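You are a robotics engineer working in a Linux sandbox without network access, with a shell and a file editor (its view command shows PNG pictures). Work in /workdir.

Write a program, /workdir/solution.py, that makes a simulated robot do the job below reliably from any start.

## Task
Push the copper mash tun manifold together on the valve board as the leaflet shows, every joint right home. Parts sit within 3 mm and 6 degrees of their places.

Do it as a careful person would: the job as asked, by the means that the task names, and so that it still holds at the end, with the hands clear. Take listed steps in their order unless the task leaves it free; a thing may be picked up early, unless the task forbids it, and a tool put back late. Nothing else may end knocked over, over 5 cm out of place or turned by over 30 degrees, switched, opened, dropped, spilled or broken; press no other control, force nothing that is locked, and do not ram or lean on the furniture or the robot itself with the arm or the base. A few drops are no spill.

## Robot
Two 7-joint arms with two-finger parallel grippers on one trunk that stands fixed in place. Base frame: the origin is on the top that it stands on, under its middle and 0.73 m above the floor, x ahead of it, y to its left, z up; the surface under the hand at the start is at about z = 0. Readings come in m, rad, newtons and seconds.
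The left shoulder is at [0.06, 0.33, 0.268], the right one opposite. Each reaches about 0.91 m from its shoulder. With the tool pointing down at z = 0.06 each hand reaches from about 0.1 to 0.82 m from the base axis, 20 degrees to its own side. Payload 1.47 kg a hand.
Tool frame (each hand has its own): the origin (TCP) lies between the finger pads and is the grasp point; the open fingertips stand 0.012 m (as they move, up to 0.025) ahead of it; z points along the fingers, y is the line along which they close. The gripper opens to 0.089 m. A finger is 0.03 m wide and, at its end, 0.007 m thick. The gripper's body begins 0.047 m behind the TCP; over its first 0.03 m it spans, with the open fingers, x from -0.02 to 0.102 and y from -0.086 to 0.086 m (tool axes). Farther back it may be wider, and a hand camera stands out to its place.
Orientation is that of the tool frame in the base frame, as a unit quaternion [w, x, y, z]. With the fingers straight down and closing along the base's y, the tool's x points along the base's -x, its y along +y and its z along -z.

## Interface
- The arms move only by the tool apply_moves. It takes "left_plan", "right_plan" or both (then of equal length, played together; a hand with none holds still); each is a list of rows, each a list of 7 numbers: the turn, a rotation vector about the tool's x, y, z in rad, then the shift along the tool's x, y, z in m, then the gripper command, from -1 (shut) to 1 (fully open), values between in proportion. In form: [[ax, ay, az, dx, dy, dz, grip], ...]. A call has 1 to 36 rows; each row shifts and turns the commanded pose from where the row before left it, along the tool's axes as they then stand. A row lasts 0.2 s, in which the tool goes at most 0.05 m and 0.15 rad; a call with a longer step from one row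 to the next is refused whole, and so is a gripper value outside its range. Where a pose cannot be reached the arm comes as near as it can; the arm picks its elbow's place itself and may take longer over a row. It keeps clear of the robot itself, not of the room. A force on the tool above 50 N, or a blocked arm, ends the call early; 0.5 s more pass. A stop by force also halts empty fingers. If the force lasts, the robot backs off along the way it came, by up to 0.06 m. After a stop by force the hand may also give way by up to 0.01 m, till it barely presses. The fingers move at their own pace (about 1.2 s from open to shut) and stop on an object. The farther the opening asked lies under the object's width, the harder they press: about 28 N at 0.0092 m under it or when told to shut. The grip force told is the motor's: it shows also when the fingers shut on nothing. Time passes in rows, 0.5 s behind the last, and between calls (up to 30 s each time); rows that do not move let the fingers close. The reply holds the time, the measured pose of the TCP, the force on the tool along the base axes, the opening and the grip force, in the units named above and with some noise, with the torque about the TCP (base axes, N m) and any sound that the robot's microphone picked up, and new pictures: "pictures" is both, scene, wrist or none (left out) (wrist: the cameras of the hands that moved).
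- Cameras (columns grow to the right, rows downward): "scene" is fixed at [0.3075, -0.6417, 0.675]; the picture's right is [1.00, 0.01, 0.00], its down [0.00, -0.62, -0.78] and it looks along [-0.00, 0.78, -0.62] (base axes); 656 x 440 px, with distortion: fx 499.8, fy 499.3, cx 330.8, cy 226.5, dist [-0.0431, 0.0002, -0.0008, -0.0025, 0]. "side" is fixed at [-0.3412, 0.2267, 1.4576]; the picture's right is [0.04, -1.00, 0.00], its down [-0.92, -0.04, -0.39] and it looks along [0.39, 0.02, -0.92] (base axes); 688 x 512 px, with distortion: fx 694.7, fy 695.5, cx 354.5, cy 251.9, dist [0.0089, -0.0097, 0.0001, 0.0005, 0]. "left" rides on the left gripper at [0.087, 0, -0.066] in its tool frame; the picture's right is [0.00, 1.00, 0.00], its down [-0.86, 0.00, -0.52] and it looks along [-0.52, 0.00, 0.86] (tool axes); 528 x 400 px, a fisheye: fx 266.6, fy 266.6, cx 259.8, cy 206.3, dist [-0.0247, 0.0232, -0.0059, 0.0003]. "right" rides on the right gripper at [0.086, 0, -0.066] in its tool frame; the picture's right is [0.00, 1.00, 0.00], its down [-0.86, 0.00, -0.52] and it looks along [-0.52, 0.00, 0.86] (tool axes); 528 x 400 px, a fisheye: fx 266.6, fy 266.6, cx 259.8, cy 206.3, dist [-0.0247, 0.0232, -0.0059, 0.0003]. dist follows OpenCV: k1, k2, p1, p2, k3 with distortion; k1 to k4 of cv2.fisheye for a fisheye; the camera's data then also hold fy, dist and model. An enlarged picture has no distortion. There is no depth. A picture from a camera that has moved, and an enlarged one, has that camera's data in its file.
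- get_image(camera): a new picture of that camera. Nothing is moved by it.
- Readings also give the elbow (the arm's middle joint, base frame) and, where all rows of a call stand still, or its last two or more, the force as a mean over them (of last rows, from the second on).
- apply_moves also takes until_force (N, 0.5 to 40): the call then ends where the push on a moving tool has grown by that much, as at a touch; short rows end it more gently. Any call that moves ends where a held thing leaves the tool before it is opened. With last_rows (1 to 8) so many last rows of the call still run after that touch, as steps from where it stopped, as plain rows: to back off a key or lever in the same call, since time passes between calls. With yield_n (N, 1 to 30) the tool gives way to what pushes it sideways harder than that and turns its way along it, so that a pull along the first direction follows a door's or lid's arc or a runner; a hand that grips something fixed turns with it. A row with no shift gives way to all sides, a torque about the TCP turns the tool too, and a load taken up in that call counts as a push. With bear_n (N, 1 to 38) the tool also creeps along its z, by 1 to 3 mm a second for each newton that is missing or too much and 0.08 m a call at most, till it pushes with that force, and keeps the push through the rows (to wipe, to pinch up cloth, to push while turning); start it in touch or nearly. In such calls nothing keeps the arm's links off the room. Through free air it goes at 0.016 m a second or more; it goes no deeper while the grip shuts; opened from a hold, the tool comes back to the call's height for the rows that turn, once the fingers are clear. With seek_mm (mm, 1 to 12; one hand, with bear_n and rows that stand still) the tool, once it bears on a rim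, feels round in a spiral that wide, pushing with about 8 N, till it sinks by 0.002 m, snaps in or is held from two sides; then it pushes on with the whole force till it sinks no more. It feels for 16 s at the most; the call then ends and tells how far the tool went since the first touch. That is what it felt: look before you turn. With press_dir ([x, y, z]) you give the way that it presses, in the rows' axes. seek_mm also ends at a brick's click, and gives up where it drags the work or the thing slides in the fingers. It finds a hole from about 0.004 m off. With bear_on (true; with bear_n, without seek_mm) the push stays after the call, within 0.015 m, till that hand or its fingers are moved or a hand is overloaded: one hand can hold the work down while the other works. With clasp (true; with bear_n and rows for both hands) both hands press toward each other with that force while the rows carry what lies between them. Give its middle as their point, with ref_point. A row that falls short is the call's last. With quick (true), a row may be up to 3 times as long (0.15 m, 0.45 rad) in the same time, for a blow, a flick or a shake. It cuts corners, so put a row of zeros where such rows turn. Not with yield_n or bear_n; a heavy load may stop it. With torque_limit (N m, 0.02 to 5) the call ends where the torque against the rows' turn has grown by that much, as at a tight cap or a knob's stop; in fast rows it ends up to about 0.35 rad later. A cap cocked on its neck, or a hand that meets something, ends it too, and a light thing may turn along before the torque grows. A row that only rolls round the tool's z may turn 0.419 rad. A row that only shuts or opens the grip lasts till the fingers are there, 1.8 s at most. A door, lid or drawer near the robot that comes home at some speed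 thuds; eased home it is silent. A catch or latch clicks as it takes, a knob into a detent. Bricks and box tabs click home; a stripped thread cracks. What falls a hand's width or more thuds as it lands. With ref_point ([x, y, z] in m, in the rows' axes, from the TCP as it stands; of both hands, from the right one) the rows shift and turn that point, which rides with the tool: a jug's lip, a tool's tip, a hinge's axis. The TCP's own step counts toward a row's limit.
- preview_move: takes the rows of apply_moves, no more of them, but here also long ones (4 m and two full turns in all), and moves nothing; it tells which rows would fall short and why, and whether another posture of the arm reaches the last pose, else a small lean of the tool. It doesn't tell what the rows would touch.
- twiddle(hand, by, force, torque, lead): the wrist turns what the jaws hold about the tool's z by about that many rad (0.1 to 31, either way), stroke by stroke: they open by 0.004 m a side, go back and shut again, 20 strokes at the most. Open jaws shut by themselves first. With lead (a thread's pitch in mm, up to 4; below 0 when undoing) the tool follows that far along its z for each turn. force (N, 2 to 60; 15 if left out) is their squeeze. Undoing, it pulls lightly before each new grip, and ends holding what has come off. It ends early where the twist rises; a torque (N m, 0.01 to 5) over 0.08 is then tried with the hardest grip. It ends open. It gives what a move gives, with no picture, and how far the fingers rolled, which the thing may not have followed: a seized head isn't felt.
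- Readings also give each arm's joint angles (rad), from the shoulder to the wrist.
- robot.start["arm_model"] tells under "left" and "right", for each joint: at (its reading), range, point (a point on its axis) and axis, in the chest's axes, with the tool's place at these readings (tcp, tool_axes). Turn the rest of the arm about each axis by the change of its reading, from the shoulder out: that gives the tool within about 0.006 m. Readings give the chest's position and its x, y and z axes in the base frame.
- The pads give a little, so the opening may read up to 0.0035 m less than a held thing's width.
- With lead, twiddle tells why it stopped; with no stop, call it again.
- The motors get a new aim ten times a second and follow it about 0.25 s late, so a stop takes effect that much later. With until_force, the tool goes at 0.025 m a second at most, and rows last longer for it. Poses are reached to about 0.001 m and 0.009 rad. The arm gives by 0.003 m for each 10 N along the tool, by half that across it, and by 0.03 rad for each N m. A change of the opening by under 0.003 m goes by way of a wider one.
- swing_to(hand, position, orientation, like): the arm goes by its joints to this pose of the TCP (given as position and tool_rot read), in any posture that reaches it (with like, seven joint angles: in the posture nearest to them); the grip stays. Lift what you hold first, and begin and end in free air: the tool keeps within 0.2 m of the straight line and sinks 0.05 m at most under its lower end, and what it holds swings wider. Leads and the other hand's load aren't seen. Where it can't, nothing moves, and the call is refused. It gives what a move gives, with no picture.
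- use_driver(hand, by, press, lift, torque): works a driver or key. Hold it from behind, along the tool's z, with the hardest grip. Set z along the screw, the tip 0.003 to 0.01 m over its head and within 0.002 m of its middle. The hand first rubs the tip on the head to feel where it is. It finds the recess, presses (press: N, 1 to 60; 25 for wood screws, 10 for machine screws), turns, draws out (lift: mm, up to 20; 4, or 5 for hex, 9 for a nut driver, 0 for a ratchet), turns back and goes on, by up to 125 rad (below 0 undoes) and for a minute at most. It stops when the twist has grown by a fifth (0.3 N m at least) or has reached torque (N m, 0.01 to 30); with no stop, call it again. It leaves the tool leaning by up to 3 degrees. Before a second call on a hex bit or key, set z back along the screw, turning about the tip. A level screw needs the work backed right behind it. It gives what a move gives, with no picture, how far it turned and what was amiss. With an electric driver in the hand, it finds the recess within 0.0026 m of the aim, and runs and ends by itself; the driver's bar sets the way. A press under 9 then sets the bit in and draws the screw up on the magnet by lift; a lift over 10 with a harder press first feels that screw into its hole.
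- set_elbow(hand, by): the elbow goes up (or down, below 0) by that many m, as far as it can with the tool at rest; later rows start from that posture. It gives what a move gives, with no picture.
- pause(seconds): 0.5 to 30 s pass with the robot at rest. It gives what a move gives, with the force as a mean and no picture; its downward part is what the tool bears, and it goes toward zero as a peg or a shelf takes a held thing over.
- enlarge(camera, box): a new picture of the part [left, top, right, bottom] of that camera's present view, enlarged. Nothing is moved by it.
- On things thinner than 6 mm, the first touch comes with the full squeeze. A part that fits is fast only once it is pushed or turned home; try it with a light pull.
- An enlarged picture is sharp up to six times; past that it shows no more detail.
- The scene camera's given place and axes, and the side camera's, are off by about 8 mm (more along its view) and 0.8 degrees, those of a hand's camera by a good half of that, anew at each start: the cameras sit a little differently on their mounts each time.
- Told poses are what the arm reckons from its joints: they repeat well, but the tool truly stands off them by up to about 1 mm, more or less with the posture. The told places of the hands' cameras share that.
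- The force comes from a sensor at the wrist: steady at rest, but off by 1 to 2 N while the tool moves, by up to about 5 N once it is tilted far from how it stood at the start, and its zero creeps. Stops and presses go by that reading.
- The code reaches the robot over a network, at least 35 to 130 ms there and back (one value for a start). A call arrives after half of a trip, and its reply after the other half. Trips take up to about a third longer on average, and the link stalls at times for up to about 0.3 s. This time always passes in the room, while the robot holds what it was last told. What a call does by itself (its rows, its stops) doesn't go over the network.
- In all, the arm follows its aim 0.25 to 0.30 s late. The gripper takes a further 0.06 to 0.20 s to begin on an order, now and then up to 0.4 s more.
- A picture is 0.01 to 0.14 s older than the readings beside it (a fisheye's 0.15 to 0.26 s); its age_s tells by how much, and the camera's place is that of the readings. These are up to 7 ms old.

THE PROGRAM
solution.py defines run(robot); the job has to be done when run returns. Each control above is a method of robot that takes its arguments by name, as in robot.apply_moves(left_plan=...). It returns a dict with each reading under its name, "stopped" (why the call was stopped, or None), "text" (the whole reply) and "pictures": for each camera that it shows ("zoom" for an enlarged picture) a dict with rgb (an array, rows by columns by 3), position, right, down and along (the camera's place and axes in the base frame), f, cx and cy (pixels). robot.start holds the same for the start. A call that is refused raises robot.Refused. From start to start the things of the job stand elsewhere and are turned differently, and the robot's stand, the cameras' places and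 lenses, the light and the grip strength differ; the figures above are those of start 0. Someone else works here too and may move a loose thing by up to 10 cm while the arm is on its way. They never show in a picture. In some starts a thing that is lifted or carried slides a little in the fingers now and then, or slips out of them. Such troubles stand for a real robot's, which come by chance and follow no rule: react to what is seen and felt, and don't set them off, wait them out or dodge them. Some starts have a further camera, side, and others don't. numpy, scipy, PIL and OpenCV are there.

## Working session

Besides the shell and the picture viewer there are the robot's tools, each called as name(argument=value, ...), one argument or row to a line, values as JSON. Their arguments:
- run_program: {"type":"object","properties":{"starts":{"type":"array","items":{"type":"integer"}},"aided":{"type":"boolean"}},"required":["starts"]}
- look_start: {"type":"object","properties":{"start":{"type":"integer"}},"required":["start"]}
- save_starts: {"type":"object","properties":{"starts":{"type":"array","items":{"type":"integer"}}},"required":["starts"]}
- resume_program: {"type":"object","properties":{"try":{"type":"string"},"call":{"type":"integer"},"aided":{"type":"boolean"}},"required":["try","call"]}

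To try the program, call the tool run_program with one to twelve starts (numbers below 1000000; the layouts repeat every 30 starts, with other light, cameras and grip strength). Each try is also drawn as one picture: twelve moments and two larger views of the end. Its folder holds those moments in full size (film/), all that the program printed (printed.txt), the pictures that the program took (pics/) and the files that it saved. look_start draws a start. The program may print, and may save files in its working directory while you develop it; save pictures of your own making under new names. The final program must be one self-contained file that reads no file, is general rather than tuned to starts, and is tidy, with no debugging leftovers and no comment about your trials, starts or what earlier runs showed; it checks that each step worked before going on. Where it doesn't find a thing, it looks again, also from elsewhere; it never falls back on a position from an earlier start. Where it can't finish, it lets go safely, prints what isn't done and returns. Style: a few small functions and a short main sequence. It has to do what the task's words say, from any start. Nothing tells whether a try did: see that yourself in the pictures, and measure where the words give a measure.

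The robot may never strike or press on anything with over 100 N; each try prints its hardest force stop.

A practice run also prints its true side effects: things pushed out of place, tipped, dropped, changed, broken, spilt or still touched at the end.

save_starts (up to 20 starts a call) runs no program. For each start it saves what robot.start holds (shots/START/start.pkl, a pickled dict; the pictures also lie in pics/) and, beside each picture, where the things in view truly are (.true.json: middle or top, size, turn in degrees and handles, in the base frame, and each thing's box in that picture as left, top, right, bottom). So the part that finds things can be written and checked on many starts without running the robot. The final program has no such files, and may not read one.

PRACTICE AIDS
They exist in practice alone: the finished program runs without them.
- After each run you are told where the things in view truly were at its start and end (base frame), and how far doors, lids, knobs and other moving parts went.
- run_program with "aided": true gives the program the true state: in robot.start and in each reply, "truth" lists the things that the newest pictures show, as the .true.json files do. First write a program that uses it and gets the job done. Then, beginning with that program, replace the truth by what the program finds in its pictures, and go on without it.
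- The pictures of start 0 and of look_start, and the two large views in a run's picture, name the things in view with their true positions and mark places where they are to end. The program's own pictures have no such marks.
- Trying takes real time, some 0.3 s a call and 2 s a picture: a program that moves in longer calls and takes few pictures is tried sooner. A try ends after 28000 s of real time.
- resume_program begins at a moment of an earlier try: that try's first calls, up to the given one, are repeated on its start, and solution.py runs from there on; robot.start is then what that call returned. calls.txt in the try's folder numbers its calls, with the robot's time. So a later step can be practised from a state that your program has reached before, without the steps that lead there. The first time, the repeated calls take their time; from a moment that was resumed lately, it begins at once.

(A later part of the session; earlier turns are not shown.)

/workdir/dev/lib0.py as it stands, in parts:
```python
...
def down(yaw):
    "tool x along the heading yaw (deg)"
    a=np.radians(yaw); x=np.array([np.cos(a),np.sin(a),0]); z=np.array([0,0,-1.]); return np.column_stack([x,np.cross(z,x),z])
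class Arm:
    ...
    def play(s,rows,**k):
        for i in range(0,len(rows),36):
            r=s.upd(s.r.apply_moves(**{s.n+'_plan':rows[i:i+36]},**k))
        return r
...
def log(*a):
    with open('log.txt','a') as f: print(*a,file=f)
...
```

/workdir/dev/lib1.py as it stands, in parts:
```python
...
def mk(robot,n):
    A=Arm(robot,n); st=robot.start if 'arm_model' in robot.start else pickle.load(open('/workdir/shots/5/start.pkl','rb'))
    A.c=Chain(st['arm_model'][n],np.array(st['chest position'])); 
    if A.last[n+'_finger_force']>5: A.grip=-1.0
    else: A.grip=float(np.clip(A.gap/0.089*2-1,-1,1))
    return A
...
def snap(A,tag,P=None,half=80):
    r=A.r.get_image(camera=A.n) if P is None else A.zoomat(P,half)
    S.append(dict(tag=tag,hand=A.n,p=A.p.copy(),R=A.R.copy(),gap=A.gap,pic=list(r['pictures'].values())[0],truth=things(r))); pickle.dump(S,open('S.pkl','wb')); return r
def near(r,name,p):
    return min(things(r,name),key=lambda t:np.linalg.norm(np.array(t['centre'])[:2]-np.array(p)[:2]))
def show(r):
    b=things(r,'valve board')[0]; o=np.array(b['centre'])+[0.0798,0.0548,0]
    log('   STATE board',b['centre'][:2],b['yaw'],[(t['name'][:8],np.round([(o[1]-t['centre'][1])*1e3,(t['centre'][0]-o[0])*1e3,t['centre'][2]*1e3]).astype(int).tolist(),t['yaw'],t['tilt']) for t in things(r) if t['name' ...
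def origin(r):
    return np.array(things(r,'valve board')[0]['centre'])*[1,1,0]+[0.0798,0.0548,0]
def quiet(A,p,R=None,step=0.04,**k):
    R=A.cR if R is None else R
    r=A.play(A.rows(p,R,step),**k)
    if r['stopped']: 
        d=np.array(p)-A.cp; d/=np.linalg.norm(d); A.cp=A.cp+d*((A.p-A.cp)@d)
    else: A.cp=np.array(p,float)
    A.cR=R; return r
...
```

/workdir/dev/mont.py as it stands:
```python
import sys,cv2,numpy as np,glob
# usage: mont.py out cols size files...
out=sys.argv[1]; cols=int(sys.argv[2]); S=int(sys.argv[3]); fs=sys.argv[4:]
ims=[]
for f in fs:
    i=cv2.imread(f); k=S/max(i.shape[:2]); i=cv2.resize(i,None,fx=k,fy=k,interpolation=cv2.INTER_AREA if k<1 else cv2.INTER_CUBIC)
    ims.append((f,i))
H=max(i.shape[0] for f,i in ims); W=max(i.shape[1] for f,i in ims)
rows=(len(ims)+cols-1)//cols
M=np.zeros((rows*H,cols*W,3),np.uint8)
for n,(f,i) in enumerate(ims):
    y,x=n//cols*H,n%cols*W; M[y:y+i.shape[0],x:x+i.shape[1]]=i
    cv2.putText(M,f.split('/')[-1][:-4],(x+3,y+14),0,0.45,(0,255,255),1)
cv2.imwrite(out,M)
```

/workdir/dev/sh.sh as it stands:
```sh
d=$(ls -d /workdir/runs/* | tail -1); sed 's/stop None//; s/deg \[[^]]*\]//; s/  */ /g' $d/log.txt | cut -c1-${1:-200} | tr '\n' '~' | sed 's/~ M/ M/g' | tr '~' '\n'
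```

```bash
cd /workdir; sh dev/sh.sh 330
```

```text
grip 0.058 0.0581 0.0
grip 0 0.0445 22.8
 wig (0, 0) 0 3.5 err [-0.3 0.7 -0.3] [ 0. -4. -0.9] [-0.08 -0.06 -0.03] 4.2 None []
 back [-0.2 1.4 0.3]
 wig (1.2, 0) 0 3.5 err [ 0.2 -13.5 -0.5] [-3.1 -4.7 1.2] [-0.04 -0.02 0.1 ] 4.1 None 
 back [ 0. 1.3 -0.4]
 wig (-1.2, 0) 0 3.5 err [-0.7 0.7 -0.2] [ 1.7 -0.6 -0.4] [ 0. -0.02 -0.05] 4.2 None 
 back [-0.1 0.7 0.3]
 wig (0, 1.2) 0 3.5 err [-0.2 -7.5 0.1] [-2. -1.4 -2.5] [-0.04 0.06 0.06] 4.2 None 
 back [ 0.5 -0.4 0.7]
 wig (1.8, 0.5) 0 3.5 err [ 0.2 -13.5 0. ] [-3.2 -3.6 -0.4] [-0.04 0.03 0.1 ] 4.2 None 
 back [0.5 0.9 0.5]
 wig (-1.8, 0.5) 0 3.5 err [-1.2 -5.3 0.1] [ 1.9 -1.1 -3.2] [-0.12 -0.05 -0.07] 4.2 None 
 back [ 0. 0.7 -0.1]
 STATE board [0.332, 0.254] -90.0 [('copper t', [21, -10, 31], -90.0, 0)]
 wig (0, 0) 1.0 3.5 err [-0.5 -1.4 -0.5] [-2.9 -0.7 0.1] [-0.08 0.04 0.07] 4.2 None []
 back [ 0.5 0.3 -0.1]
 wig (1.2, 0) 1.0 3.5 err [ -0.8 -10.2 -0.6] [-4. -1.4 1.5] [-0.05 -0.01 0.1 ] 4.2 None 
 back [ 0. 1. -0.5]
 wig (-1.2, 0) 1.0 3.5 err [-1.8 -1.4 -0.4] [ 1.1 -0.4 -0.6] [ 0.03 -0.01 -0.01] 4.2 None 
 back [-0.4 0.7 -0.1]
 wig (0, 1.2) 1.0 3.5 err [-1.5 -5. 0. ] [-2.4 -1.2 -2.7] [-0.08 0.03 0.07] 4.2 None 
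 back [-0.3 0.5 -0.2]
 wig (1.8, 0.5) 1.0 3.5 err [ -0.6 -12.7 -0.5] [-4.5 -4.2 1.3] [-0.01 0.03 0.14] 4.2 None 
 back [-1.2 1. -0.4]
 wig (-1.8, 0.5) 1.0 3.5 err [-2.8 -1.4 -0.4] [ 1.7 0.2 -0.7] [-0.05 0.02 -0.02] 4.2 None 
 back [-1.5 -0.7 -0.2]
 STATE board [0.331, 0.255] -90.0 [('copper t', [23, -10, 31], -90.0, 0)]
 wig (0, 0) 1.0 2.5 err [ -1.2 -13.6 -0.5] [-3.5 -1.8 1.4] [-0.04 -0.02 0.09] 4.2 None []
 back [ 0.2 0.4 -0.3]
 wig (1.2, 0) 1.0 2.5 err [ 1.1 -15.6 -0.5] [-0.9 -3. -0.2] [-0.07 -0.02 0.05] 4.2 None 
 back [-0.1 0.9 -0.5]
 wig (-1.2, 0) 1.0 2.5 err [-1.9 -6.6 -0.5] [-2.6 -0.9 0.6] [-0.05 0. 0.07] 4.2 None 
 back [ 0.5 0.2 -0.7]
 wig (0, 1.2) 1.0 2.5 err [ -1.4 -12.9 -0.5] [-2.3 -1.5 -1.6] [-0.08 0.05 0.09] 4.2 None 
 back [-0.7 0.3 -0.5]
 wig (1.8, 0.5) 1.0 2.5 err [ 0.8 -15.4 -0.5] [-0.1 -2.3 0.1] [-0.06 -0.02 0.02] 4.2 None 
 back [-0.4 1.1 -0.9]
 wig (-1.8, 0.5) 1.0 2.5 err [-2.7 -2.4 -0.4] [ 0.9 0.2 -0.7] [-0.04 -0.01 -0.01] 4.2 None 
 back [-0.6 -0.1 -1. ]
 STATE board [0.331, 0.255] -90.0 [('copper t', [22, -10, 31], -90.0, 0)]
 wig (0, 0) 1.0 3.5 err [-2. -6.7 -0.7] [-2.8 -0.9 1.5] [-0.08 0.03 0.08] 4.2 None []
grip 0.056 0.0561 0.1
 STATE board [0.331, 0.255] -90.0 [('copper t', [7, -9, 31], -90.0, 0)]
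grip 0.036 0.036 0.1
grip 0 0.0218 22.3
 wig (0, 0) 1.0 3.5 err [-0.7 1. -0.3] [-1.5 -2.2 -1.1] [-0.18 0. 0.08] 4.2 None []
 back [-0.2 1.8 -0.6]
 STATE board [0.331, 0.255] -90.0 [('copper t', [19, -7, 31], -90.0, 0), ('short pi', [57, 2, 31], -90.0, 0)]
 wig (1.2, 0) 1.0 3.5 err [ 1.6 -15.3 0.3] [ 0.2 -2.6 -1.2] [-0.18 -0.04 0.03] 4.2 None 
 back [-0.5 1.7 -0.2]
 STATE board [0.331, 0.256] -90.0 [('copper t', [20, -6, 31], -91.0, 1), ('short pi', [58, 2, 32], -90.0, 1)]
 wig (-1.2, 0) 1.0 3.5 err [-1.6 1.5 -0.3] [-1.2 -2.3 -1.8] [-0.16 -0.05 0.06] 4.2 None 
 back [0.3 1. 0.7]
 STATE board [0.331, 0.256] -90.0 [('copper t', [14, -8, 31], -89.0, 2), ('short pi', [59, 1, 32], -90.0, 1)]
 wig (0, 1.2) 1.0 3.5 err [-0.1 -3.8 1.3] [-1. -1.6 -1.8] [-0.2 0. 0.08] 4.2 None 
 back [0.1 0.7 0.2]
 STATE board [0.331, 0.256] -90.0 [('copper t', [20, -7, 32], -89.0, 3), ('short pi', [59, 2, 33], -90.0, 1)]
 wig (0, -1.2) 1.0 3.5 err [-1.2 1.9 -1.1] [-2. -4.7 0.3] [-0.1 0.08 0.13] 4.1 None 
 back [-0.5 1.3 0. ]
 STATE board [0.331, 0.256] -90.0 [('copper t', [6, -9, 31], -88.0, 0), ('short pi', [58, 2, 30], -90.0, 1)]
 wig (1.8, 0.5) 1.0 3.5 err [ 1.4 -4.6 0.7] [-2. -2.3 -1.5] [-0.15 -0.01 0.11] 4.2 None 
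 back [0.4 0.2 0.2]
 STATE board [0.331, 0.256] -90.0 [('copper t', [3, -8, 31], -86.0, 0), ('short pi', [59, 4, 32], -90.0, 0)]
 wig (-1.8, 0.5) 1.0 3.5 err [-2.3 2.4 0.2] [ 0.1 -3.2 -2.2] [-0.2 -0.03 0.02] 4.2 None 
 back [-0.2 1.4 -0.3]
 STATE board [0.331, 0.256] -90.0 [('copper t', [13, -9, 31], -90.0, 1), ('short pi', [58, 0, 32], -90.0, 0)]
 wig (0, 0) 1.0 3.5 err [-1.4 2.7 -0.1] [-1.9 -4. -2.1] [-0.21 0.02 0.12] 4.2 None []
grip 0.034 0.0343 0.1
 STATE board [0.331, 0.256] -90.0 [('copper t', [-1, -9, 31], -89.0, 0), ('short pi', [37, 0, 30], -90.0, 3)]
grip 0.058 0.0585 0.0
grip 0 0.0445 22.0
 wig (0, 0) 1.0 3.5 err [ -0.1 -15.5 0.3] [-0.4 -2.6 -1.3] [-0.23 -0.01 0.03] 4.2 None []
 back [ 0.1 1.4 -0.2]
 STATE board [0.331, 0.256] -90.0 [('copper t', [-1, -9, 31], -90.0, 0), ('short pi', [36, 0, 30], -91.0, 3), ('copper t', [94, -7, 31], -90.0, 0)]
 wig (1.2, 0) 1.0 3.5 err [ 1.1 -15.6 0.6] [-0.1 -4.1 -0.8] [-0.14 0.01 0.03] 4.2 None 
 back [-0.8 1.8 0.1]
 STATE board [0.331, 0.256] -90.0 [('copper t', [-1, -9, 31], -90.0, 0), ('short pi', [36, -1, 30], -91.0, 3), ('copper t', [93, -7, 31], -90.0, 0)]
 wig (-1.2, 0) 1.0 3.5 err [ -0.9 -15.6 0.3] [-0.4 -2.6 -0.5] [-0.14 -0.05 0.03] 4.1 None 
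 back [-0.6 1.9 -0.2]
 STATE board [0.331, 0.256] -90.0 [('copper t', [-1, -9, 31], -90.0, 0), ('short pi', [36, -1, 30], -91.0, 2), ('copper t', [93, -9, 31], -90.0, 0)]
 wig (0, 1.2) 1.0 3.5 err [ 0.5 -15.7 2. ] [ 0.2 -2.9 -1.2] [-0.18 -0.02 0.01] 4.2 None 
 back [0.9 1.3 0.1]
 STATE board [0.331, 0.256] -90.0 [('copper t', [-1, -9, 31], -90.0, 0), ('short pi', [36, -1, 30], -92.0, 2), ('copper t', [94, -6, 32], -90.0, 0)]
 wig (0, 0) 1.0 3.5 err [ -0.5 -15.8 0. ] [-0.2 -3. -0.3] [-0.08 -0.01 0.02] 4.2 None []
 back [-0.6 1.4 -0.3]
 STATE board [0.331, 0.256] -90.0 [('copper t', [-1, -9, 31], -90.0, 0), ('short pi', [36, -1, 30], -92.0, 2), ('copper t', [94, -7, 31], -90.0, 0)]
```

```bash
cd /workdir; ls runs/014_start5/pics/*zoom.png; ls pics | head -50; ls runs/002_start0/pics | head -40
```

```text
runs/014_start5/pics/175_zoom.png
runs/014_start5/pics/189_zoom.png
000_left.json
000_left.png
000_right.json
000_right.png
000_scene.json
000_scene.png
000_side.json
000_side.png
001_zoom.json
001_zoom.png
002_zoom.json
002_zoom.png
003_zoom.json
003_zoom.png
004_zoom.json
004_zoom.png
005_zoom.json
005_zoom.png
006_zoom.json
006_zoom.png
007_zoom.json
007_zoom.png
008_zoom.json
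008_zoom.png
```

```bash
cd /workdir; python3 dev/mont.py /tmp/m.png 4 400 runs/002_start0/pics/00[1-8]_zoom.png; python3 dev/mont.py /tmp/m2.png 2 700 runs/014_start5/pics/*zoom.png
```

```text
(no output)
```

View /tmp/m.png

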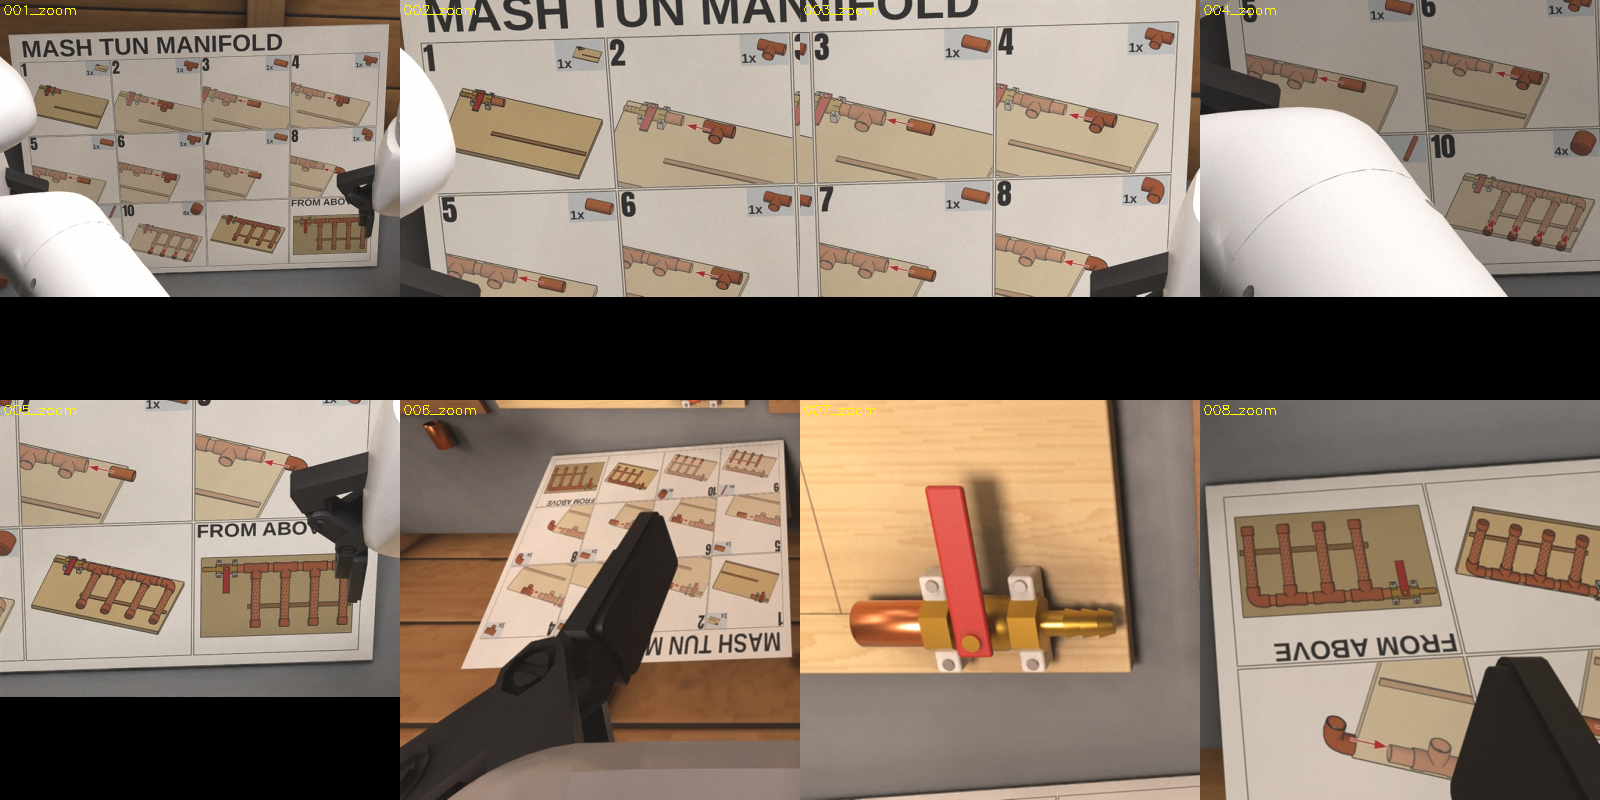

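View /tmp/m2.png

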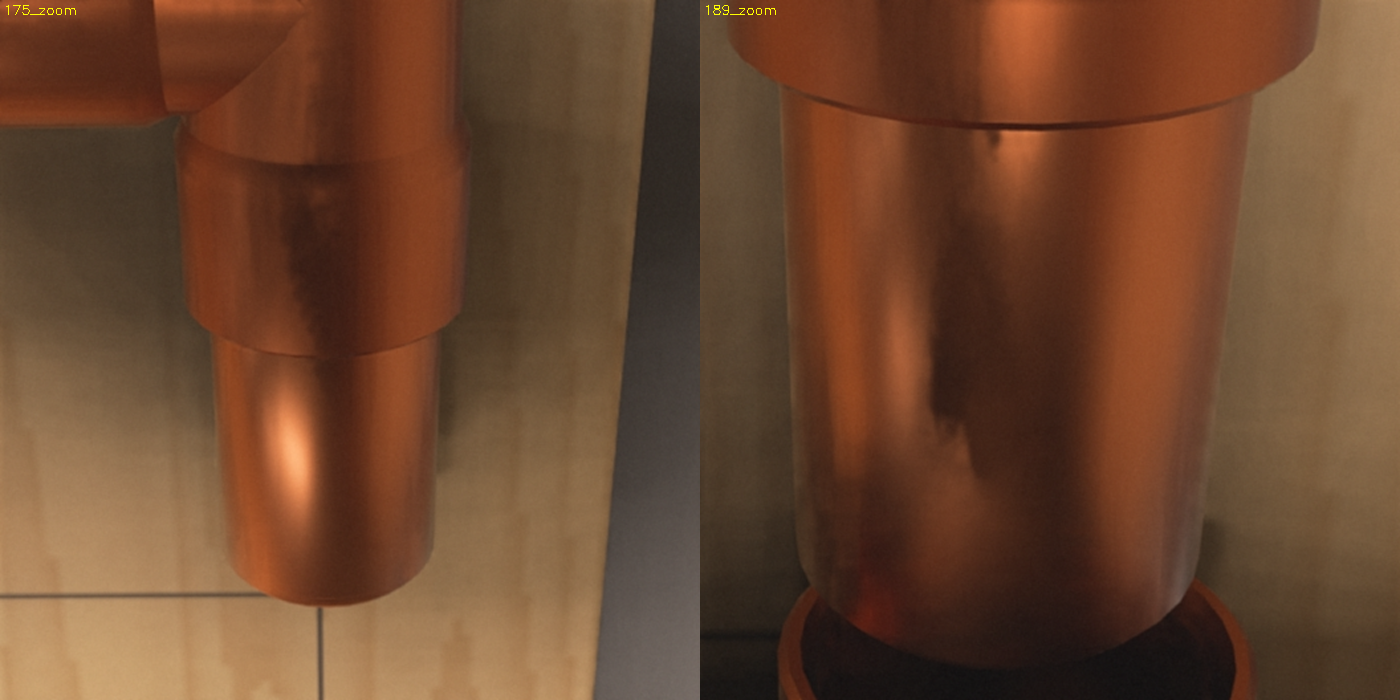

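```bash
cd /workdir; sed -n 152,162p runs/014_start5/calls.txt; cat > dev/e12.py <<'EOF'
def run(robot):
    L=mk(robot,'left'); u=np.array([0,1.,0]); L.cR=down(90)
    P=np.array([0.4110-0.00875,0.3108-0.075,0.0448]); log(L.p,P)
    for dz in (-0.0005,-0.001,-0.0015):
      for dx in (0,-0.001):
        Q=P+[dx,0,dz]
        quiet(L,Q-u*0.020+[0,0,0.002],step=0.004); quiet(L,Q-u*0.020,step=0.001); log('pre',(L.p-P)*1e3,L.F)
        r=quiet(L,Q-u*0.011,step=0.001); log('   push',(L.p-P)*1e3,L.F); show(snap(L,'x'))
        quiet(L,Q-u*0.021+[0,0,0.001],step=0.002);r=snap(L,'x'); P[1]=origin(r)[1]-0.075
EOF
(echo import cv2; cat dev/lib0.py dev/kin.py dev/lib1.py dev/e12.py) > solution.py
```

```text
152 250.6 s apply_moves
153 251.5 s apply_moves
154 253.4 s apply_moves
155 254.8 s apply_moves
156 259.1 s swing_to
157 260.1 s apply_moves
158 260.9 s apply_moves
159 260.9 s enlarge
160 261.9 s apply_moves
161 266.1 s apply_moves
162 266.9 s apply_moves
```

resume_program(
  try="014_start5",
  call=158,
  aided=true,
)

```text
start 5: the program ran to its end; ended at 299 s after 36 calls; force stops 0; side effects: manifold tee2 is still touched; picture: runs/015_start5/film.png
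truly, at the start (base frame, m): valve board middle [0.332, 0.254, 0.028], turned -90.0 degrees; drilled pipe middle [0.232, 0.673, 0.02], turned -47.0 degrees; stop end middle [0.354, 0.597, 0.023], turned -62.0 degrees; drilled pipe middle [0.14, 0.501, 0.011], turned -141.0 degrees; stop end middle [0.562, 0.669, 0.014], turned 165.0 degrees; drilled pipe middle [0.388, 0.553, 0.02], turned -90.0 degrees; stop end middle [0.274, 0.778, 0.014], turned -54.0 degrees; drilled pipe middle [0.388, 0.501, 0.02], turned -90.0 degrees; stop end middle [0.517, 0.502, 0.014], turned -68.0 degrees; copper tee middle [0.345, -0.01, 0.023], turned -25.0 degrees; short pipe middle [0.098, -0.07, 0.011], turned -180.0 degrees; copper tee middle [0.14, -0.172, 0.014], turned -123.0 degrees; short pipe middle [0.165, -0.048, 0.011], turned -45.0 degrees; copper tee middle [0.544, -0.131, 0.014], turned 63.0 degrees; short pipe middle [0.131, 0.154, 0.011], turned 102.0 degrees; copper elbow middle [0.444, -0.168, 0.023], turned 141.0 degrees
truly, at the end (base frame, m): valve board middle [0.331, 0.257, 0.028], turned -89.0 degrees; drilled pipe middle [0.232, 0.673, 0.02], turned -47.0 degrees; stop end middle [0.354, 0.597, 0.023], turned -62.0 degrees; drilled pipe middle [0.14, 0.501, 0.011], turned -141.0 degrees; stop end middle [0.562, 0.669, 0.014], turned 165.0 degrees; drilled pipe middle [0.388, 0.553, 0.02], turned -90.0 degrees; stop end middle [0.274, 0.778, 0.014], turned -54.0 degrees; drilled pipe middle [0.388, 0.501, 0.02], turned -90.0 degrees; stop end middle [0.517, 0.502, 0.014], turned -68.0 degrees; copper tee middle [0.402, 0.313, 0.031], turned -89.0 degrees; short pipe middle [0.411, 0.275, 0.029], turned -89.0 degrees; copper tee middle [0.14, -0.172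, 0.014], turned -123.0 degrees; short pipe middle [0.165, -0.048, 0.011], turned -45.0 degrees; copper tee middle [0.401, 0.215, 0.031], turned -90.0 degrees; short pipe middle [0.131, 0.154, 0.011], turned 102.0 degrees; copper elbow middle [0.444, -0.168, 0.023], turned 141.0 degrees
```

```bash
cd /workdir; sh dev/sh.sh 330
```

```text
[0.4041 0.2142 0.0451] [0.4022 0.2358 0.0448]
pre [ -0.15 -20.3 -0.3 ] [-0.3 0.4 -0.7]
 push [ -0.45 -11.2 -0.2 ] [-0.1 0.5 -0.8]
 STATE board [0.331, 0.256] -90.0 [('copper t', [-1, -9, 31], -89.0, 0), ('short pi', [36, 0, 30], -90.0, 2), ('copper t', [85, -9, 31], -90.0, 0)]
pre [ -0.85 -20.8 -0.2 ] [0.1 0.5 0.7]
 push [ -0.55 -14.5 0.1 ] [ 0.2 -5.9 -1.2]
 STATE board [0.331, 0.257] -89.0 [('copper t', [-1, -9, 31], -89.0, 0), ('short pi', [37, 1, 30], -87.0, 5), ('copper t', [90, -9, 31], -91.0, 0)]
pre [ 0.15 -20.7 0. ] [-0.3 0.7 0.6]
 push [ -0.45 -12. -0.2 ] [-0.3 -0.3 2.2]
 STATE board [0.331, 0.257] -89.0 [('copper t', [-1, -9, 31], -89.0, 0), ('short pi', [37, 0, 30], -90.0, 5), ('copper t', [86, -9, 31], -90.0, 0)]
pre [ -0.85 -20.9 -0.3 ] [-0.7 0.7 2.3]
 push [ -0.75 -15.8 -0.1 ] [-0.8 -8. 1.1]
 STATE board [0.331, 0.257] -89.0 [('copper t', [-1, -9, 31], -89.0, 0), ('short pi', [37, 0, 29], -88.0, 12), ('copper t', [90, -9, 31], -91.0, 0)]
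pre [ -0.15 -21.1 -0.5 ] [-1.1 0.8 2.1]
 push [ 0.05 -15.5 -0.1 ] [-0.8 -7.8 1.2]
 STATE board [0.331, 0.257] -89.0 [('copper t', [-1, -9, 31], -89.0, 0), ('short pi', [37, 0, 29], -89.0, 12), ('copper t', [90, -9, 31], -90.0, 0)]
pre [ -1.15 -21.9 -0.2 ] [-0.4 0.5 0.8]
 push [ -0.55 -15.8 -0.3 ] [-0.7 -7.5 1.3]
 STATE board [0.331, 0.257] -89.0 [('copper t', [-1, -9, 31], -89.0, 0), ('short pi', [37, 0, 29], -88.0, 12), ('copper t', [90, -9, 31], -91.0, 0)]
```

```bash
cd /workdir; cat > dev/e13.py <<'EOF'
def path(L,E,way,side=1,step=0.0012,**k):
    "way: (u,v,z mm, yaw deg) of the mouth centre; u=+y, v=+x"
    rows=[]; p0,R0=L.cp,L.cR
    for u,v,z,a in way:
        R=down(90+a*side); M=E+np.array([v*side,u,z])*1e-3
        p=M-R@np.array([0.031,0.00875,0.014]); rows+=L.rows(p,R,step,0.05,p0,R0); p0,R0=p,R
    r=L.play(rows,**k); L.cp,L.cR=p0,R0
    m=L.p+L.R@np.array([0.031,0.00875,0.014])-E
    return r,np.round(m[[1,0,2]]*1e3,1)
def run(robot):
    L=mk(robot,'left'); L.cR=down(90)
    E=np.array([0.4108,0.3108-0.0605,0.0306])
    for al,u1,dz in ((20,-1.2,0.2),(12,-0.8,0)):
      for dx,du,side in ((0,0,1),(1.5,0,1),(-1.5,0,1),(0,0.8,1),(0,-0.8,1),(0,0,-1)):
        e=E+np.array([dx,du,dz])*1e-3
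        path(L,e,[(-9,3,0.5,al)],side,0.004)
        r,m=path(L,e,[(u1-2,3,0,al),(u1,2.5,0,al),(u1,-2,0,al),(2,-2,0,al*0.6),(5,-1,0,0),(8,0,0,0)],side)
        log(al,u1,dz,'|',dx,du,side,'mouth',m,L.F); show(snap(L,'x'))
        path(L,e,[(-4,0,0,0)],side,0.002);r=snap(L,'x'); t=near(r,'short pipe',E); E[1]=t['centre'][1]-0.023; show(r)
EOF
(echo import cv2; cat dev/lib0.py dev/kin.py dev/lib1.py dev/e13.py) > solution.py
```

```text
(no output)
```

resume_program(
  try="014_start5",
  call=158,
  aided=true,
)

```text
start 5: the program ran to its end; ended at 373 s after 60 calls; force stops 0; side effects: manifold tee2 is still touched; picture: runs/016_start5/film.png
truly, at the start (base frame, m): valve board middle [0.332, 0.254, 0.028], turned -90.0 degrees; drilled pipe middle [0.232, 0.673, 0.02], turned -47.0 degrees; stop end middle [0.354, 0.597, 0.023], turned -62.0 degrees; drilled pipe middle [0.14, 0.501, 0.011], turned -141.0 degrees; stop end middle [0.562, 0.669, 0.014], turned 165.0 degrees; drilled pipe middle [0.388, 0.553, 0.02], turned -90.0 degrees; stop end middle [0.274, 0.778, 0.014], turned -54.0 degrees; drilled pipe middle [0.388, 0.501, 0.02], turned -90.0 degrees; stop end middle [0.517, 0.502, 0.014], turned -68.0 degrees; copper tee middle [0.345, -0.01, 0.023], turned -25.0 degrees; short pipe middle [0.098, -0.07, 0.011], turned -180.0 degrees; copper tee middle [0.14, -0.172, 0.014], turned -123.0 degrees; short pipe middle [0.165, -0.048, 0.011], turned -45.0 degrees; copper tee middle [0.544, -0.131, 0.014], turned 63.0 degrees; short pipe middle [0.131, 0.154, 0.011], turned 102.0 degrees; copper elbow middle [0.444, -0.168, 0.023], turned 141.0 degrees
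truly, at the end (base frame, m): valve board middle [0.331, 0.257, 0.028], turned -89.0 degrees; drilled pipe middle [0.232, 0.673, 0.02], turned -47.0 degrees; stop end middle [0.354, 0.597, 0.023], turned -62.0 degrees; drilled pipe middle [0.14, 0.501, 0.011], turned -141.0 degrees; stop end middle [0.562, 0.669, 0.014], turned 165.0 degrees; drilled pipe middle [0.388, 0.553, 0.02], turned -90.0 degrees; stop end middle [0.274, 0.778, 0.014], turned -54.0 degrees; drilled pipe middle [0.388, 0.501, 0.02], turned -90.0 degrees; stop end middle [0.517, 0.502, 0.014], turned -68.0 degrees; copper tee middle [0.401, 0.313, 0.031], turned -90.0 degrees; short pipe middle [0.409, 0.274, 0.029], turned -92.0 degrees; copper tee middle [0.14, -0.172, 0.014], turned -123.0 degrees; short pipe middle [0.165, -0.048, 0.011], turned -45.0 degrees; copper tee middle [0.4, 0.217, 0.031], turned -90.0 degrees; short pipe middle [0.131, 0.154, 0.011], turned 102.0 degrees; copper elbow middle [0.444, -0.168, 0.023], turned 141.0 degrees
```

```bash
cd /workdir; sh dev/sh.sh 330 | sed 's/copper t/T/g; s/short pi/S/g; s/STATE board//'
```

```text
20 -1.2 0.2 | 0 0 1 mouth [ 7.8 -0.3 -0.3] [-0.1 0.2 -0.6]
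  [0.331, 0.256] -90.0 [('T', [-1, -10, 31], -91.0, 0), ('S', [37, -1, 30], -88.0, 9), ('T', [83, -9, 31], -90.0, 0)]
  [0.331, 0.256] -90.0 [('T', [-1, -10, 31], -91.0, 0), ('S', [39, -1, 29], -89.0, 12), ('T', [95, -10, 31], -90.0, 0)]
20 -1.2 0.2 | 1.5 0 1 mouth [ 7.6 -0.9 -0.2] [-0.1 0.4 -0.4]
  [0.331, 0.256] -90.0 [('T', [-1, -10, 31], -90.0, 0), ('S', [36, 0, 30], -88.0, 11), ('T', [85, -8, 31], -90.0, 0)]
  [0.331, 0.256] -90.0 [('T', [-1, -10, 31], -90.0, 0), ('S', [38, 0, 29], -88.0, 12), ('T', [97, -8, 31], -90.0, 0)]
20 -1.2 0.2 | -1.5 0 1 mouth [ 8. -1. -0.2] [-0.3 0. -0.3]
  [0.331, 0.256] -90.0 [('T', [-1, -10, 31], -92.0, 0), ('S', [36, -2, 30], -91.0, 11), ('T', [83, -11, 31], -90.0, 0)]
  [0.331, 0.256] -90.0 [('T', [-1, -10, 31], -92.0, 0), ('S', [40, -3, 29], -91.0, 12), ('T', [96, -11, 31], -90.0, 0)]
20 -1.2 0.2 | 0 0.8 1 mouth [ 7.4 -1.4 -0.2] [ 0.1 0.4 -1.2]
  [0.331, 0.256] -90.0 [('T', [-1, -10, 31], -92.0, 0), ('S', [37, -2, 30], -89.0, 11), ('T', [85, -10, 31], -90.0, 0)]
  [0.331, 0.256] -90.0 [('T', [-1, -10, 31], -92.0, 0), ('S', [40, -2, 29], -89.0, 12), ('T', [97, -10, 31], -90.0, 0)]
20 -1.2 0.2 | 0 -0.8 1 mouth [ 5.1 -1.8 0.1] [ 0.4 -6.2 -1.2]
  [0.331, 0.257] -89.0 [('T', [-1, -10, 31], -91.0, 0), ('S', [37, -2, 29], -93.0, 12), ('T', [90, -10, 31], -90.0, 1)]
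  [0.331, 0.257] -89.0 [('T', [-1, -10, 31], -91.0, 0), ('S', [37, -2, 29], -93.0, 12), ('T', [99, -11, 32], -90.0, 0)]
20 -1.2 0.2 | 0 0 -1 mouth [ 7.7 -1.5 -0.2] [ 0.4 0.3 -1.2]
  [0.331, 0.257] -89.0 [('T', [-1, -10, 31], -89.0, 0), ('S', [36, -1, 30], -92.0, 11), ('T', [82, -11, 31], -90.0, 0)]
  [0.331, 0.257] -89.0 [('T', [-1, -10, 31], -89.0, 0), ('S', [44, -1, 30], -92.0, 11), ('T', [94, -10, 31], -90.0, 0)]
12 -0.8 0 | 0 0 1 mouth [ 7. -1.4 0.8] [ 0. -0.8 -1.3]
  [0.331, 0.257] -89.0 [('T', [-1, -10, 31], -90.0, 0), ('S', [36, -1, 30], -91.0, 12), ('T', [90, -10, 32], -90.0, 0)]
  [0.331, 0.257] -89.0 [('T', [-1, -10, 31], -90.0, 0), ('S', [37, -1, 29], -91.0, 12), ('T', [102, -11, 32], -90.0, 0)]
12 -0.8 0 | 1.5 0 1 mouth [ 7.4 -2.1 0.6] [-0.2 0.6 -1.4]
  [0.331, 0.257] -89.0 [('T', [-1, -10, 31], -90.0, 0), ('S', [36, -1, 30], -89.0, 11), ('T', [83, -9, 31], -90.0, 0)]
  [0.331, 0.257] -89.0 [('T', [-1, -10, 31], -90.0, 0), ('S', [44, -1, 30], -90.0, 11), ('T', [94, -9, 31], -90.0, 0)]
12 -0.8 0 | -1.5 0 1 mouth [ 7.1 -1.7 0.5] [ 0.3 0.6 -1.5]
  [0.331, 0.257] -89.0 [('T', [-1, -10, 31], -91.0, 0), ('S', [37, -2, 30], -93.0, 11), ('T', [90, -12, 31], -90.0, 0)]
  [0.331, 0.257] -89.0 [('T', [-1, -10, 31], -91.0, 0), ('S', [37, -2, 29], -93.0, 12), ('T', [102, -12, 31], -90.0, 0)]
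12 -0.8 0 | 0 0.8 1 mouth [ 6.7 -2.2 0.1] [ 0.3 0.6 -0.9]
  [0.331, 0.257] -89.0 [('T', [-1, -10, 31], -91.0, 0), ('S', [36, -2, 30], -91.0, 11), ('T', [83, -11, 31], -90.0, 0)]
  [0.331, 0.257] -89.0 [('T', [-1, -10, 31], -91.0, 0), ('S', [43, -2, 30], -91.0, 11), ('T', [94, -11, 31], -90.0, 0)]
12 -0.8 0 | 0 -0.8 1 mouth [ 6.7 -2.1 0.1] [ 0.4 -0.1 -0.5]
  [0.331, 0.257] -89.0 [('T', [-1, -10, 31], -91.0, 0), ('S', [37, -3, 29], -93.0, 12), ('T', [90, -11, 31], -90.0, 0)]
  [0.331, 0.257] -89.0 [('T', [-1, -10, 31], -91.0, 0), ('S', [37, -3, 29], -93.0, 12), ('T', [102, -11, 31], -90.0, 0)]
12 -0.8 0 | 0 0 -1 mouth [ 7.1 -2.4 -0. ] [-0.2 0.7 -0.5]
  [0.331, 0.257] -89.0 [('T', [-1, -10, 31], -90.0, 0), ('S', [36, -2, 30], -92.0, 11), ('T', [83, -11, 31], -90.0, 0)]
  [0.331, 0.257] -89.0 [('T', [-1, -10, 31], -90.0, 0), ('S', [38, -2, 29], -92.0, 12), ('T', [95, -11, 31], -90.0, 0)]
```

```bash
cd /workdir
python3 - <<'EOF'
import json,glob,pickle,numpy as np
for s in range(20):
    st=pickle.load(open(f'shots/{s}/start.pkl','rb'))
    T={}
    for f in glob.glob(f'shots/{s}/pics/*.true.json'):
        for t in json.load(open(f))['things']: T[(t['name'],tuple(t['centre']))]=t
    b=[t for t in T.values() if t['name']=='valve board']
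    print(s,len(T),b[0]['centre'][:2] if b else None,b[0]['yaw'] if b else None,list(st['pictures']),np.round(st['left_position'],2),np.round(st['right_position'],2),np.round(st['left_joint angles'],1),np.round(st['right_joint angles'],1))
st=pickle.load(open(f'shots/0/start.pkl','rb')); print(st['arm_model']['left'])
EOF
```

```text
0 16 [0.346, 0.245] -90.0 ['scene', 'right', 'left', 'side'] [0.37 0.51 0.35] [0.46 0.07 0.25] [-0.9 -0.4  0.3  2.1  0.1  1.5  2.5] [ 0.7  0.3  0.1  1.6 -0.   1.3 -2.3]
1 16 [0.346, 0.345] -90.0 ['scene', 'right', 'left', 'side'] [0.41 0.49 0.32] [0.45 0.09 0.25] [-0.8 -0.3  0.3  2.1  0.1  1.3  2.6] [ 0.8  0.4  0.1  1.5 -0.   1.3 -2.3]
2 16 [0.35, 0.346] -90.0 ['scene', 'right', 'left', 'side'] [0.07 0.73 0.35] [0.46 0.06 0.28] [-1.5 -0.3 -0.   2.  -0.   1.4  1.6] [ 0.7  0.3  0.1  1.6 -0.   1.3 -2.4]
3 16 [0.345, 0.052] -89.0 ['scene', 'right', 'left', 'side'] [0.41 0.22 0.27] [ 0.45 -0.12  0.27] [ 0.6 -0.4 -0.3  2.3 -0.1  1.2 -2.7] [ 0.7 -0.1 -0.2  2.1 -0.   1.2 -2.6]
4 16 [0.346, 0.045] -90.0 ['scene', 'right', 'left', 'side'] [0.37 0.14 0.35] [ 0.37 -0.14  0.35] [ 1.1 -0.4 -0.4  2.1 -0.2  1.5 -2.4] [ 1.  -0.4 -0.4  2.1 -0.2  1.5 -2.4]
5 16 [0.332, 0.254] -90.0 ['scene', 'right', 'left', 'side'] [0.37 0.53 0.35] [0.5  0.   0.26] [-1.  -0.4  0.3  2.1  0.1  1.5  2.4] [ 0.3  0.3  0.4  1.6 -0.1  1.3 -2.4]
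6 16 [0.328, -0.263] -93.0 ['scene', 'right', 'left', 'side'] [ 0.46 -0.02  0.32] [ 0.37 -0.53  0.35] [ 0.6  0.2  0.1  1.5 -0.   1.4 -2.4] [-1.  -0.4  0.3  2.1  0.1  1.5  2.4]
7 16 [0.341, 0.051] -91.0 ['scene', 'right', 'left', 'side'] [0.37 0.13 0.34] [ 0.35 -0.17  0.33] [ 1.1 -0.4 -0.4  2.1 -0.2  1.4 -2.4] [ 1.1 -0.5 -0.4  2.2 -0.2  1.4 -2.4]
8 16 [0.355, -0.27] 89.0 ['scene', 'right', 'left', 'side'] [ 0.46 -0.02  0.31] [ 0.4  -0.5   0.26] [ 0.5  0.2  0.2  1.6 -0.   1.4 -2.4] [-1.2 -0.4  0.7  2.2  0.3  1.2  2.5]
9 16 [0.337, 0.054] -90.0 ['scene', 'right', 'left', 'side'] [0.46 0.22 0.26] [ 0.45 -0.11  0.25] [ 1.5 -0.4 -1.   2.1 -0.4  1.3 -2.5] [ 0.5 -0.1 -0.   2.1  0.   1.2 -2.6]
10 16 [0.296, 0.045] -90.0 ['scene', 'right', 'left', 'side'] [0.42 0.19 0.27] [ 0.37 -0.14  0.31] [ 0.7 -0.3 -0.3  2.2 -0.1  1.2 -2.7] [ 1.  -0.4 -0.3  2.2 -0.1  1.3 -2.5]
11 16 [0.351, 0.158] -87.0 ['scene', 'right', 'left', 'side'] [0.47 0.42 0.25] [ 0.39 -0.05  0.33] [-0.6 -0.2  0.4  2.2  0.1  1.2  2.9] [ 0.6 -0.2  0.1  1.9  0.   1.4 -2.4]
12 16 [0.342, 0.248] -88.0 ['scene', 'right', 'left', 'side'] [0.07 0.73 0.35] [0.46 0.03 0.26] [-1.5 -0.3 -0.   2.  -0.   1.4  1.6] [ 0.6  0.2  0.1  1.7 -0.   1.2 -2.4]
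13 16 [0.349, -0.167] -92.0 ['scene', 'right', 'left', 'side'] [ 0.39 -0.03  0.28] [ 0.39 -0.51  0.35] [ 0.8  0.   0.1  1.8 -0.   1.3 -2.3] [-1.1 -0.4  0.5  2.   0.2  1.5  2.5]
14 16 [0.35, 0.349] -90.0 ['scene', 'right', 'left', 'side'] [0.07 0.73 0.27] [0.46 0.   0.34] [-1.5 -0.3 -0.   2.2 -0.   1.2  1.6] [ 0.5  0.2  0.2  1.5 -0.   1.5 -2.4]
15 16 [0.338, -0.145] -89.0 ['scene', 'right', 'left', 'side'] [ 0.39 -0.05  0.31] [ 0.42 -0.51  0.26] [ 0.8  0.1  0.1  1.7 -0.   1.3 -2.3] [-1.3 -0.3  0.7  2.2  0.2  1.2  2.5]
16 16 [0.346, 0.156] -94.0 ['scene', 'right', 'left', 'side'] [0.46 0.44 0.27] [ 0.39 -0.04  0.29] [-1.2 -0.3  0.8  2.1  0.2  1.2  2.7] [ 0.6 -0.1  0.1  2.   0.   1.3 -2.4]
17 16 [0.35, 0.049] -89.0 ['scene', 'right', 'left', 'side'] [0.44 0.15 0.24] [ 0.39 -0.24  0.33] [ 0.7 -0.2 -0.2  2.2 -0.   1.1 -2.7] [ 1.3 -0.7 -0.7  2.2 -0.5  1.5 -2.4]
18 16 [0.346, 0.145] -90.0 ['scene', 'right', 'left', 'side'] [0.42 0.48 0.28] [ 0.39 -0.03  0.32] [-0.7 -0.3  0.3  2.2  0.1  1.3  2.7] [ 0.7 -0.1  0.1  1.9  0.   1.4 -2.4]
19 16 [0.346, 0.245] -90.0 ['scene', 'right', 'left', 'side'] [0.38 0.52 0.31] [0.46 0.08 0.29] [-0.7 -0.4  0.2  2.2  0.1  1.3  2.6] [ 0.7  0.3  0.1  1.5 -0.   1.4 -2.3]
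{'at': [-0.86307, -0.42254, 0.27018, 2.08043, 0.10943, 1.47131, 2.5145], 'range': [[-3.05433, 3.05433], [-2.02458, 2.05949], [-3.05433, 3.05433], [-0.05236, 3.15905], [-3.05433, 3.05433], [-1.65806, 3.10669], [-3.05433, 3.05433]], 'point': [[0.06, 0.33, 0.0], [0.06, 0.33, 0.0], [-0.0181, 0.2387, 0.2673], [0.0225, 0.2647, 0.288], [0.3098, 0.4622, 0.3304], [0.3098, 0.4622, 0.3304], [0.3713, 0.5068, 0.2334]], 'axis': [[0.0, 0.0, -1.0], [-0.7598, 0.6501, 0.0], [0.2666, 0.3116, -0.9121], [-0.5741, 0.8115, 0.1094], [-0.8059, -0.5836, 0.1], [-0.5865, 0.81, 0.0007], [0.001, -0.0002, 1.0]], 'slides': [False, False, False, False, False, False, False], 'tcp': [0.3711, 0.5068, 0.0836], 'tool_axes': [[-1.0, 0.0005, 0.001], [0.0005, 1.0, 0.0002], [-0.001, 0.0002, -1.0]]}
```

```bash
cd /workdir; mkdir -p /tmp/v; for s in 2 6 8 13 10 16; do cp shots/$s/pics/000_side.png /tmp/v/side$s.png; cp shots/$s/pics/000_scene.png /tmp/v/scene$s.png; done; python3 dev/mont.py /tmp/m.png 4 450 /tmp/v/s*2.png /tmp/v/s*e6.png /tmp/v/s*8.png /tmp/v/s*13.png /tmp/v/s*10.png /tmp/v/s*16.png
```

```text
(no output)
```

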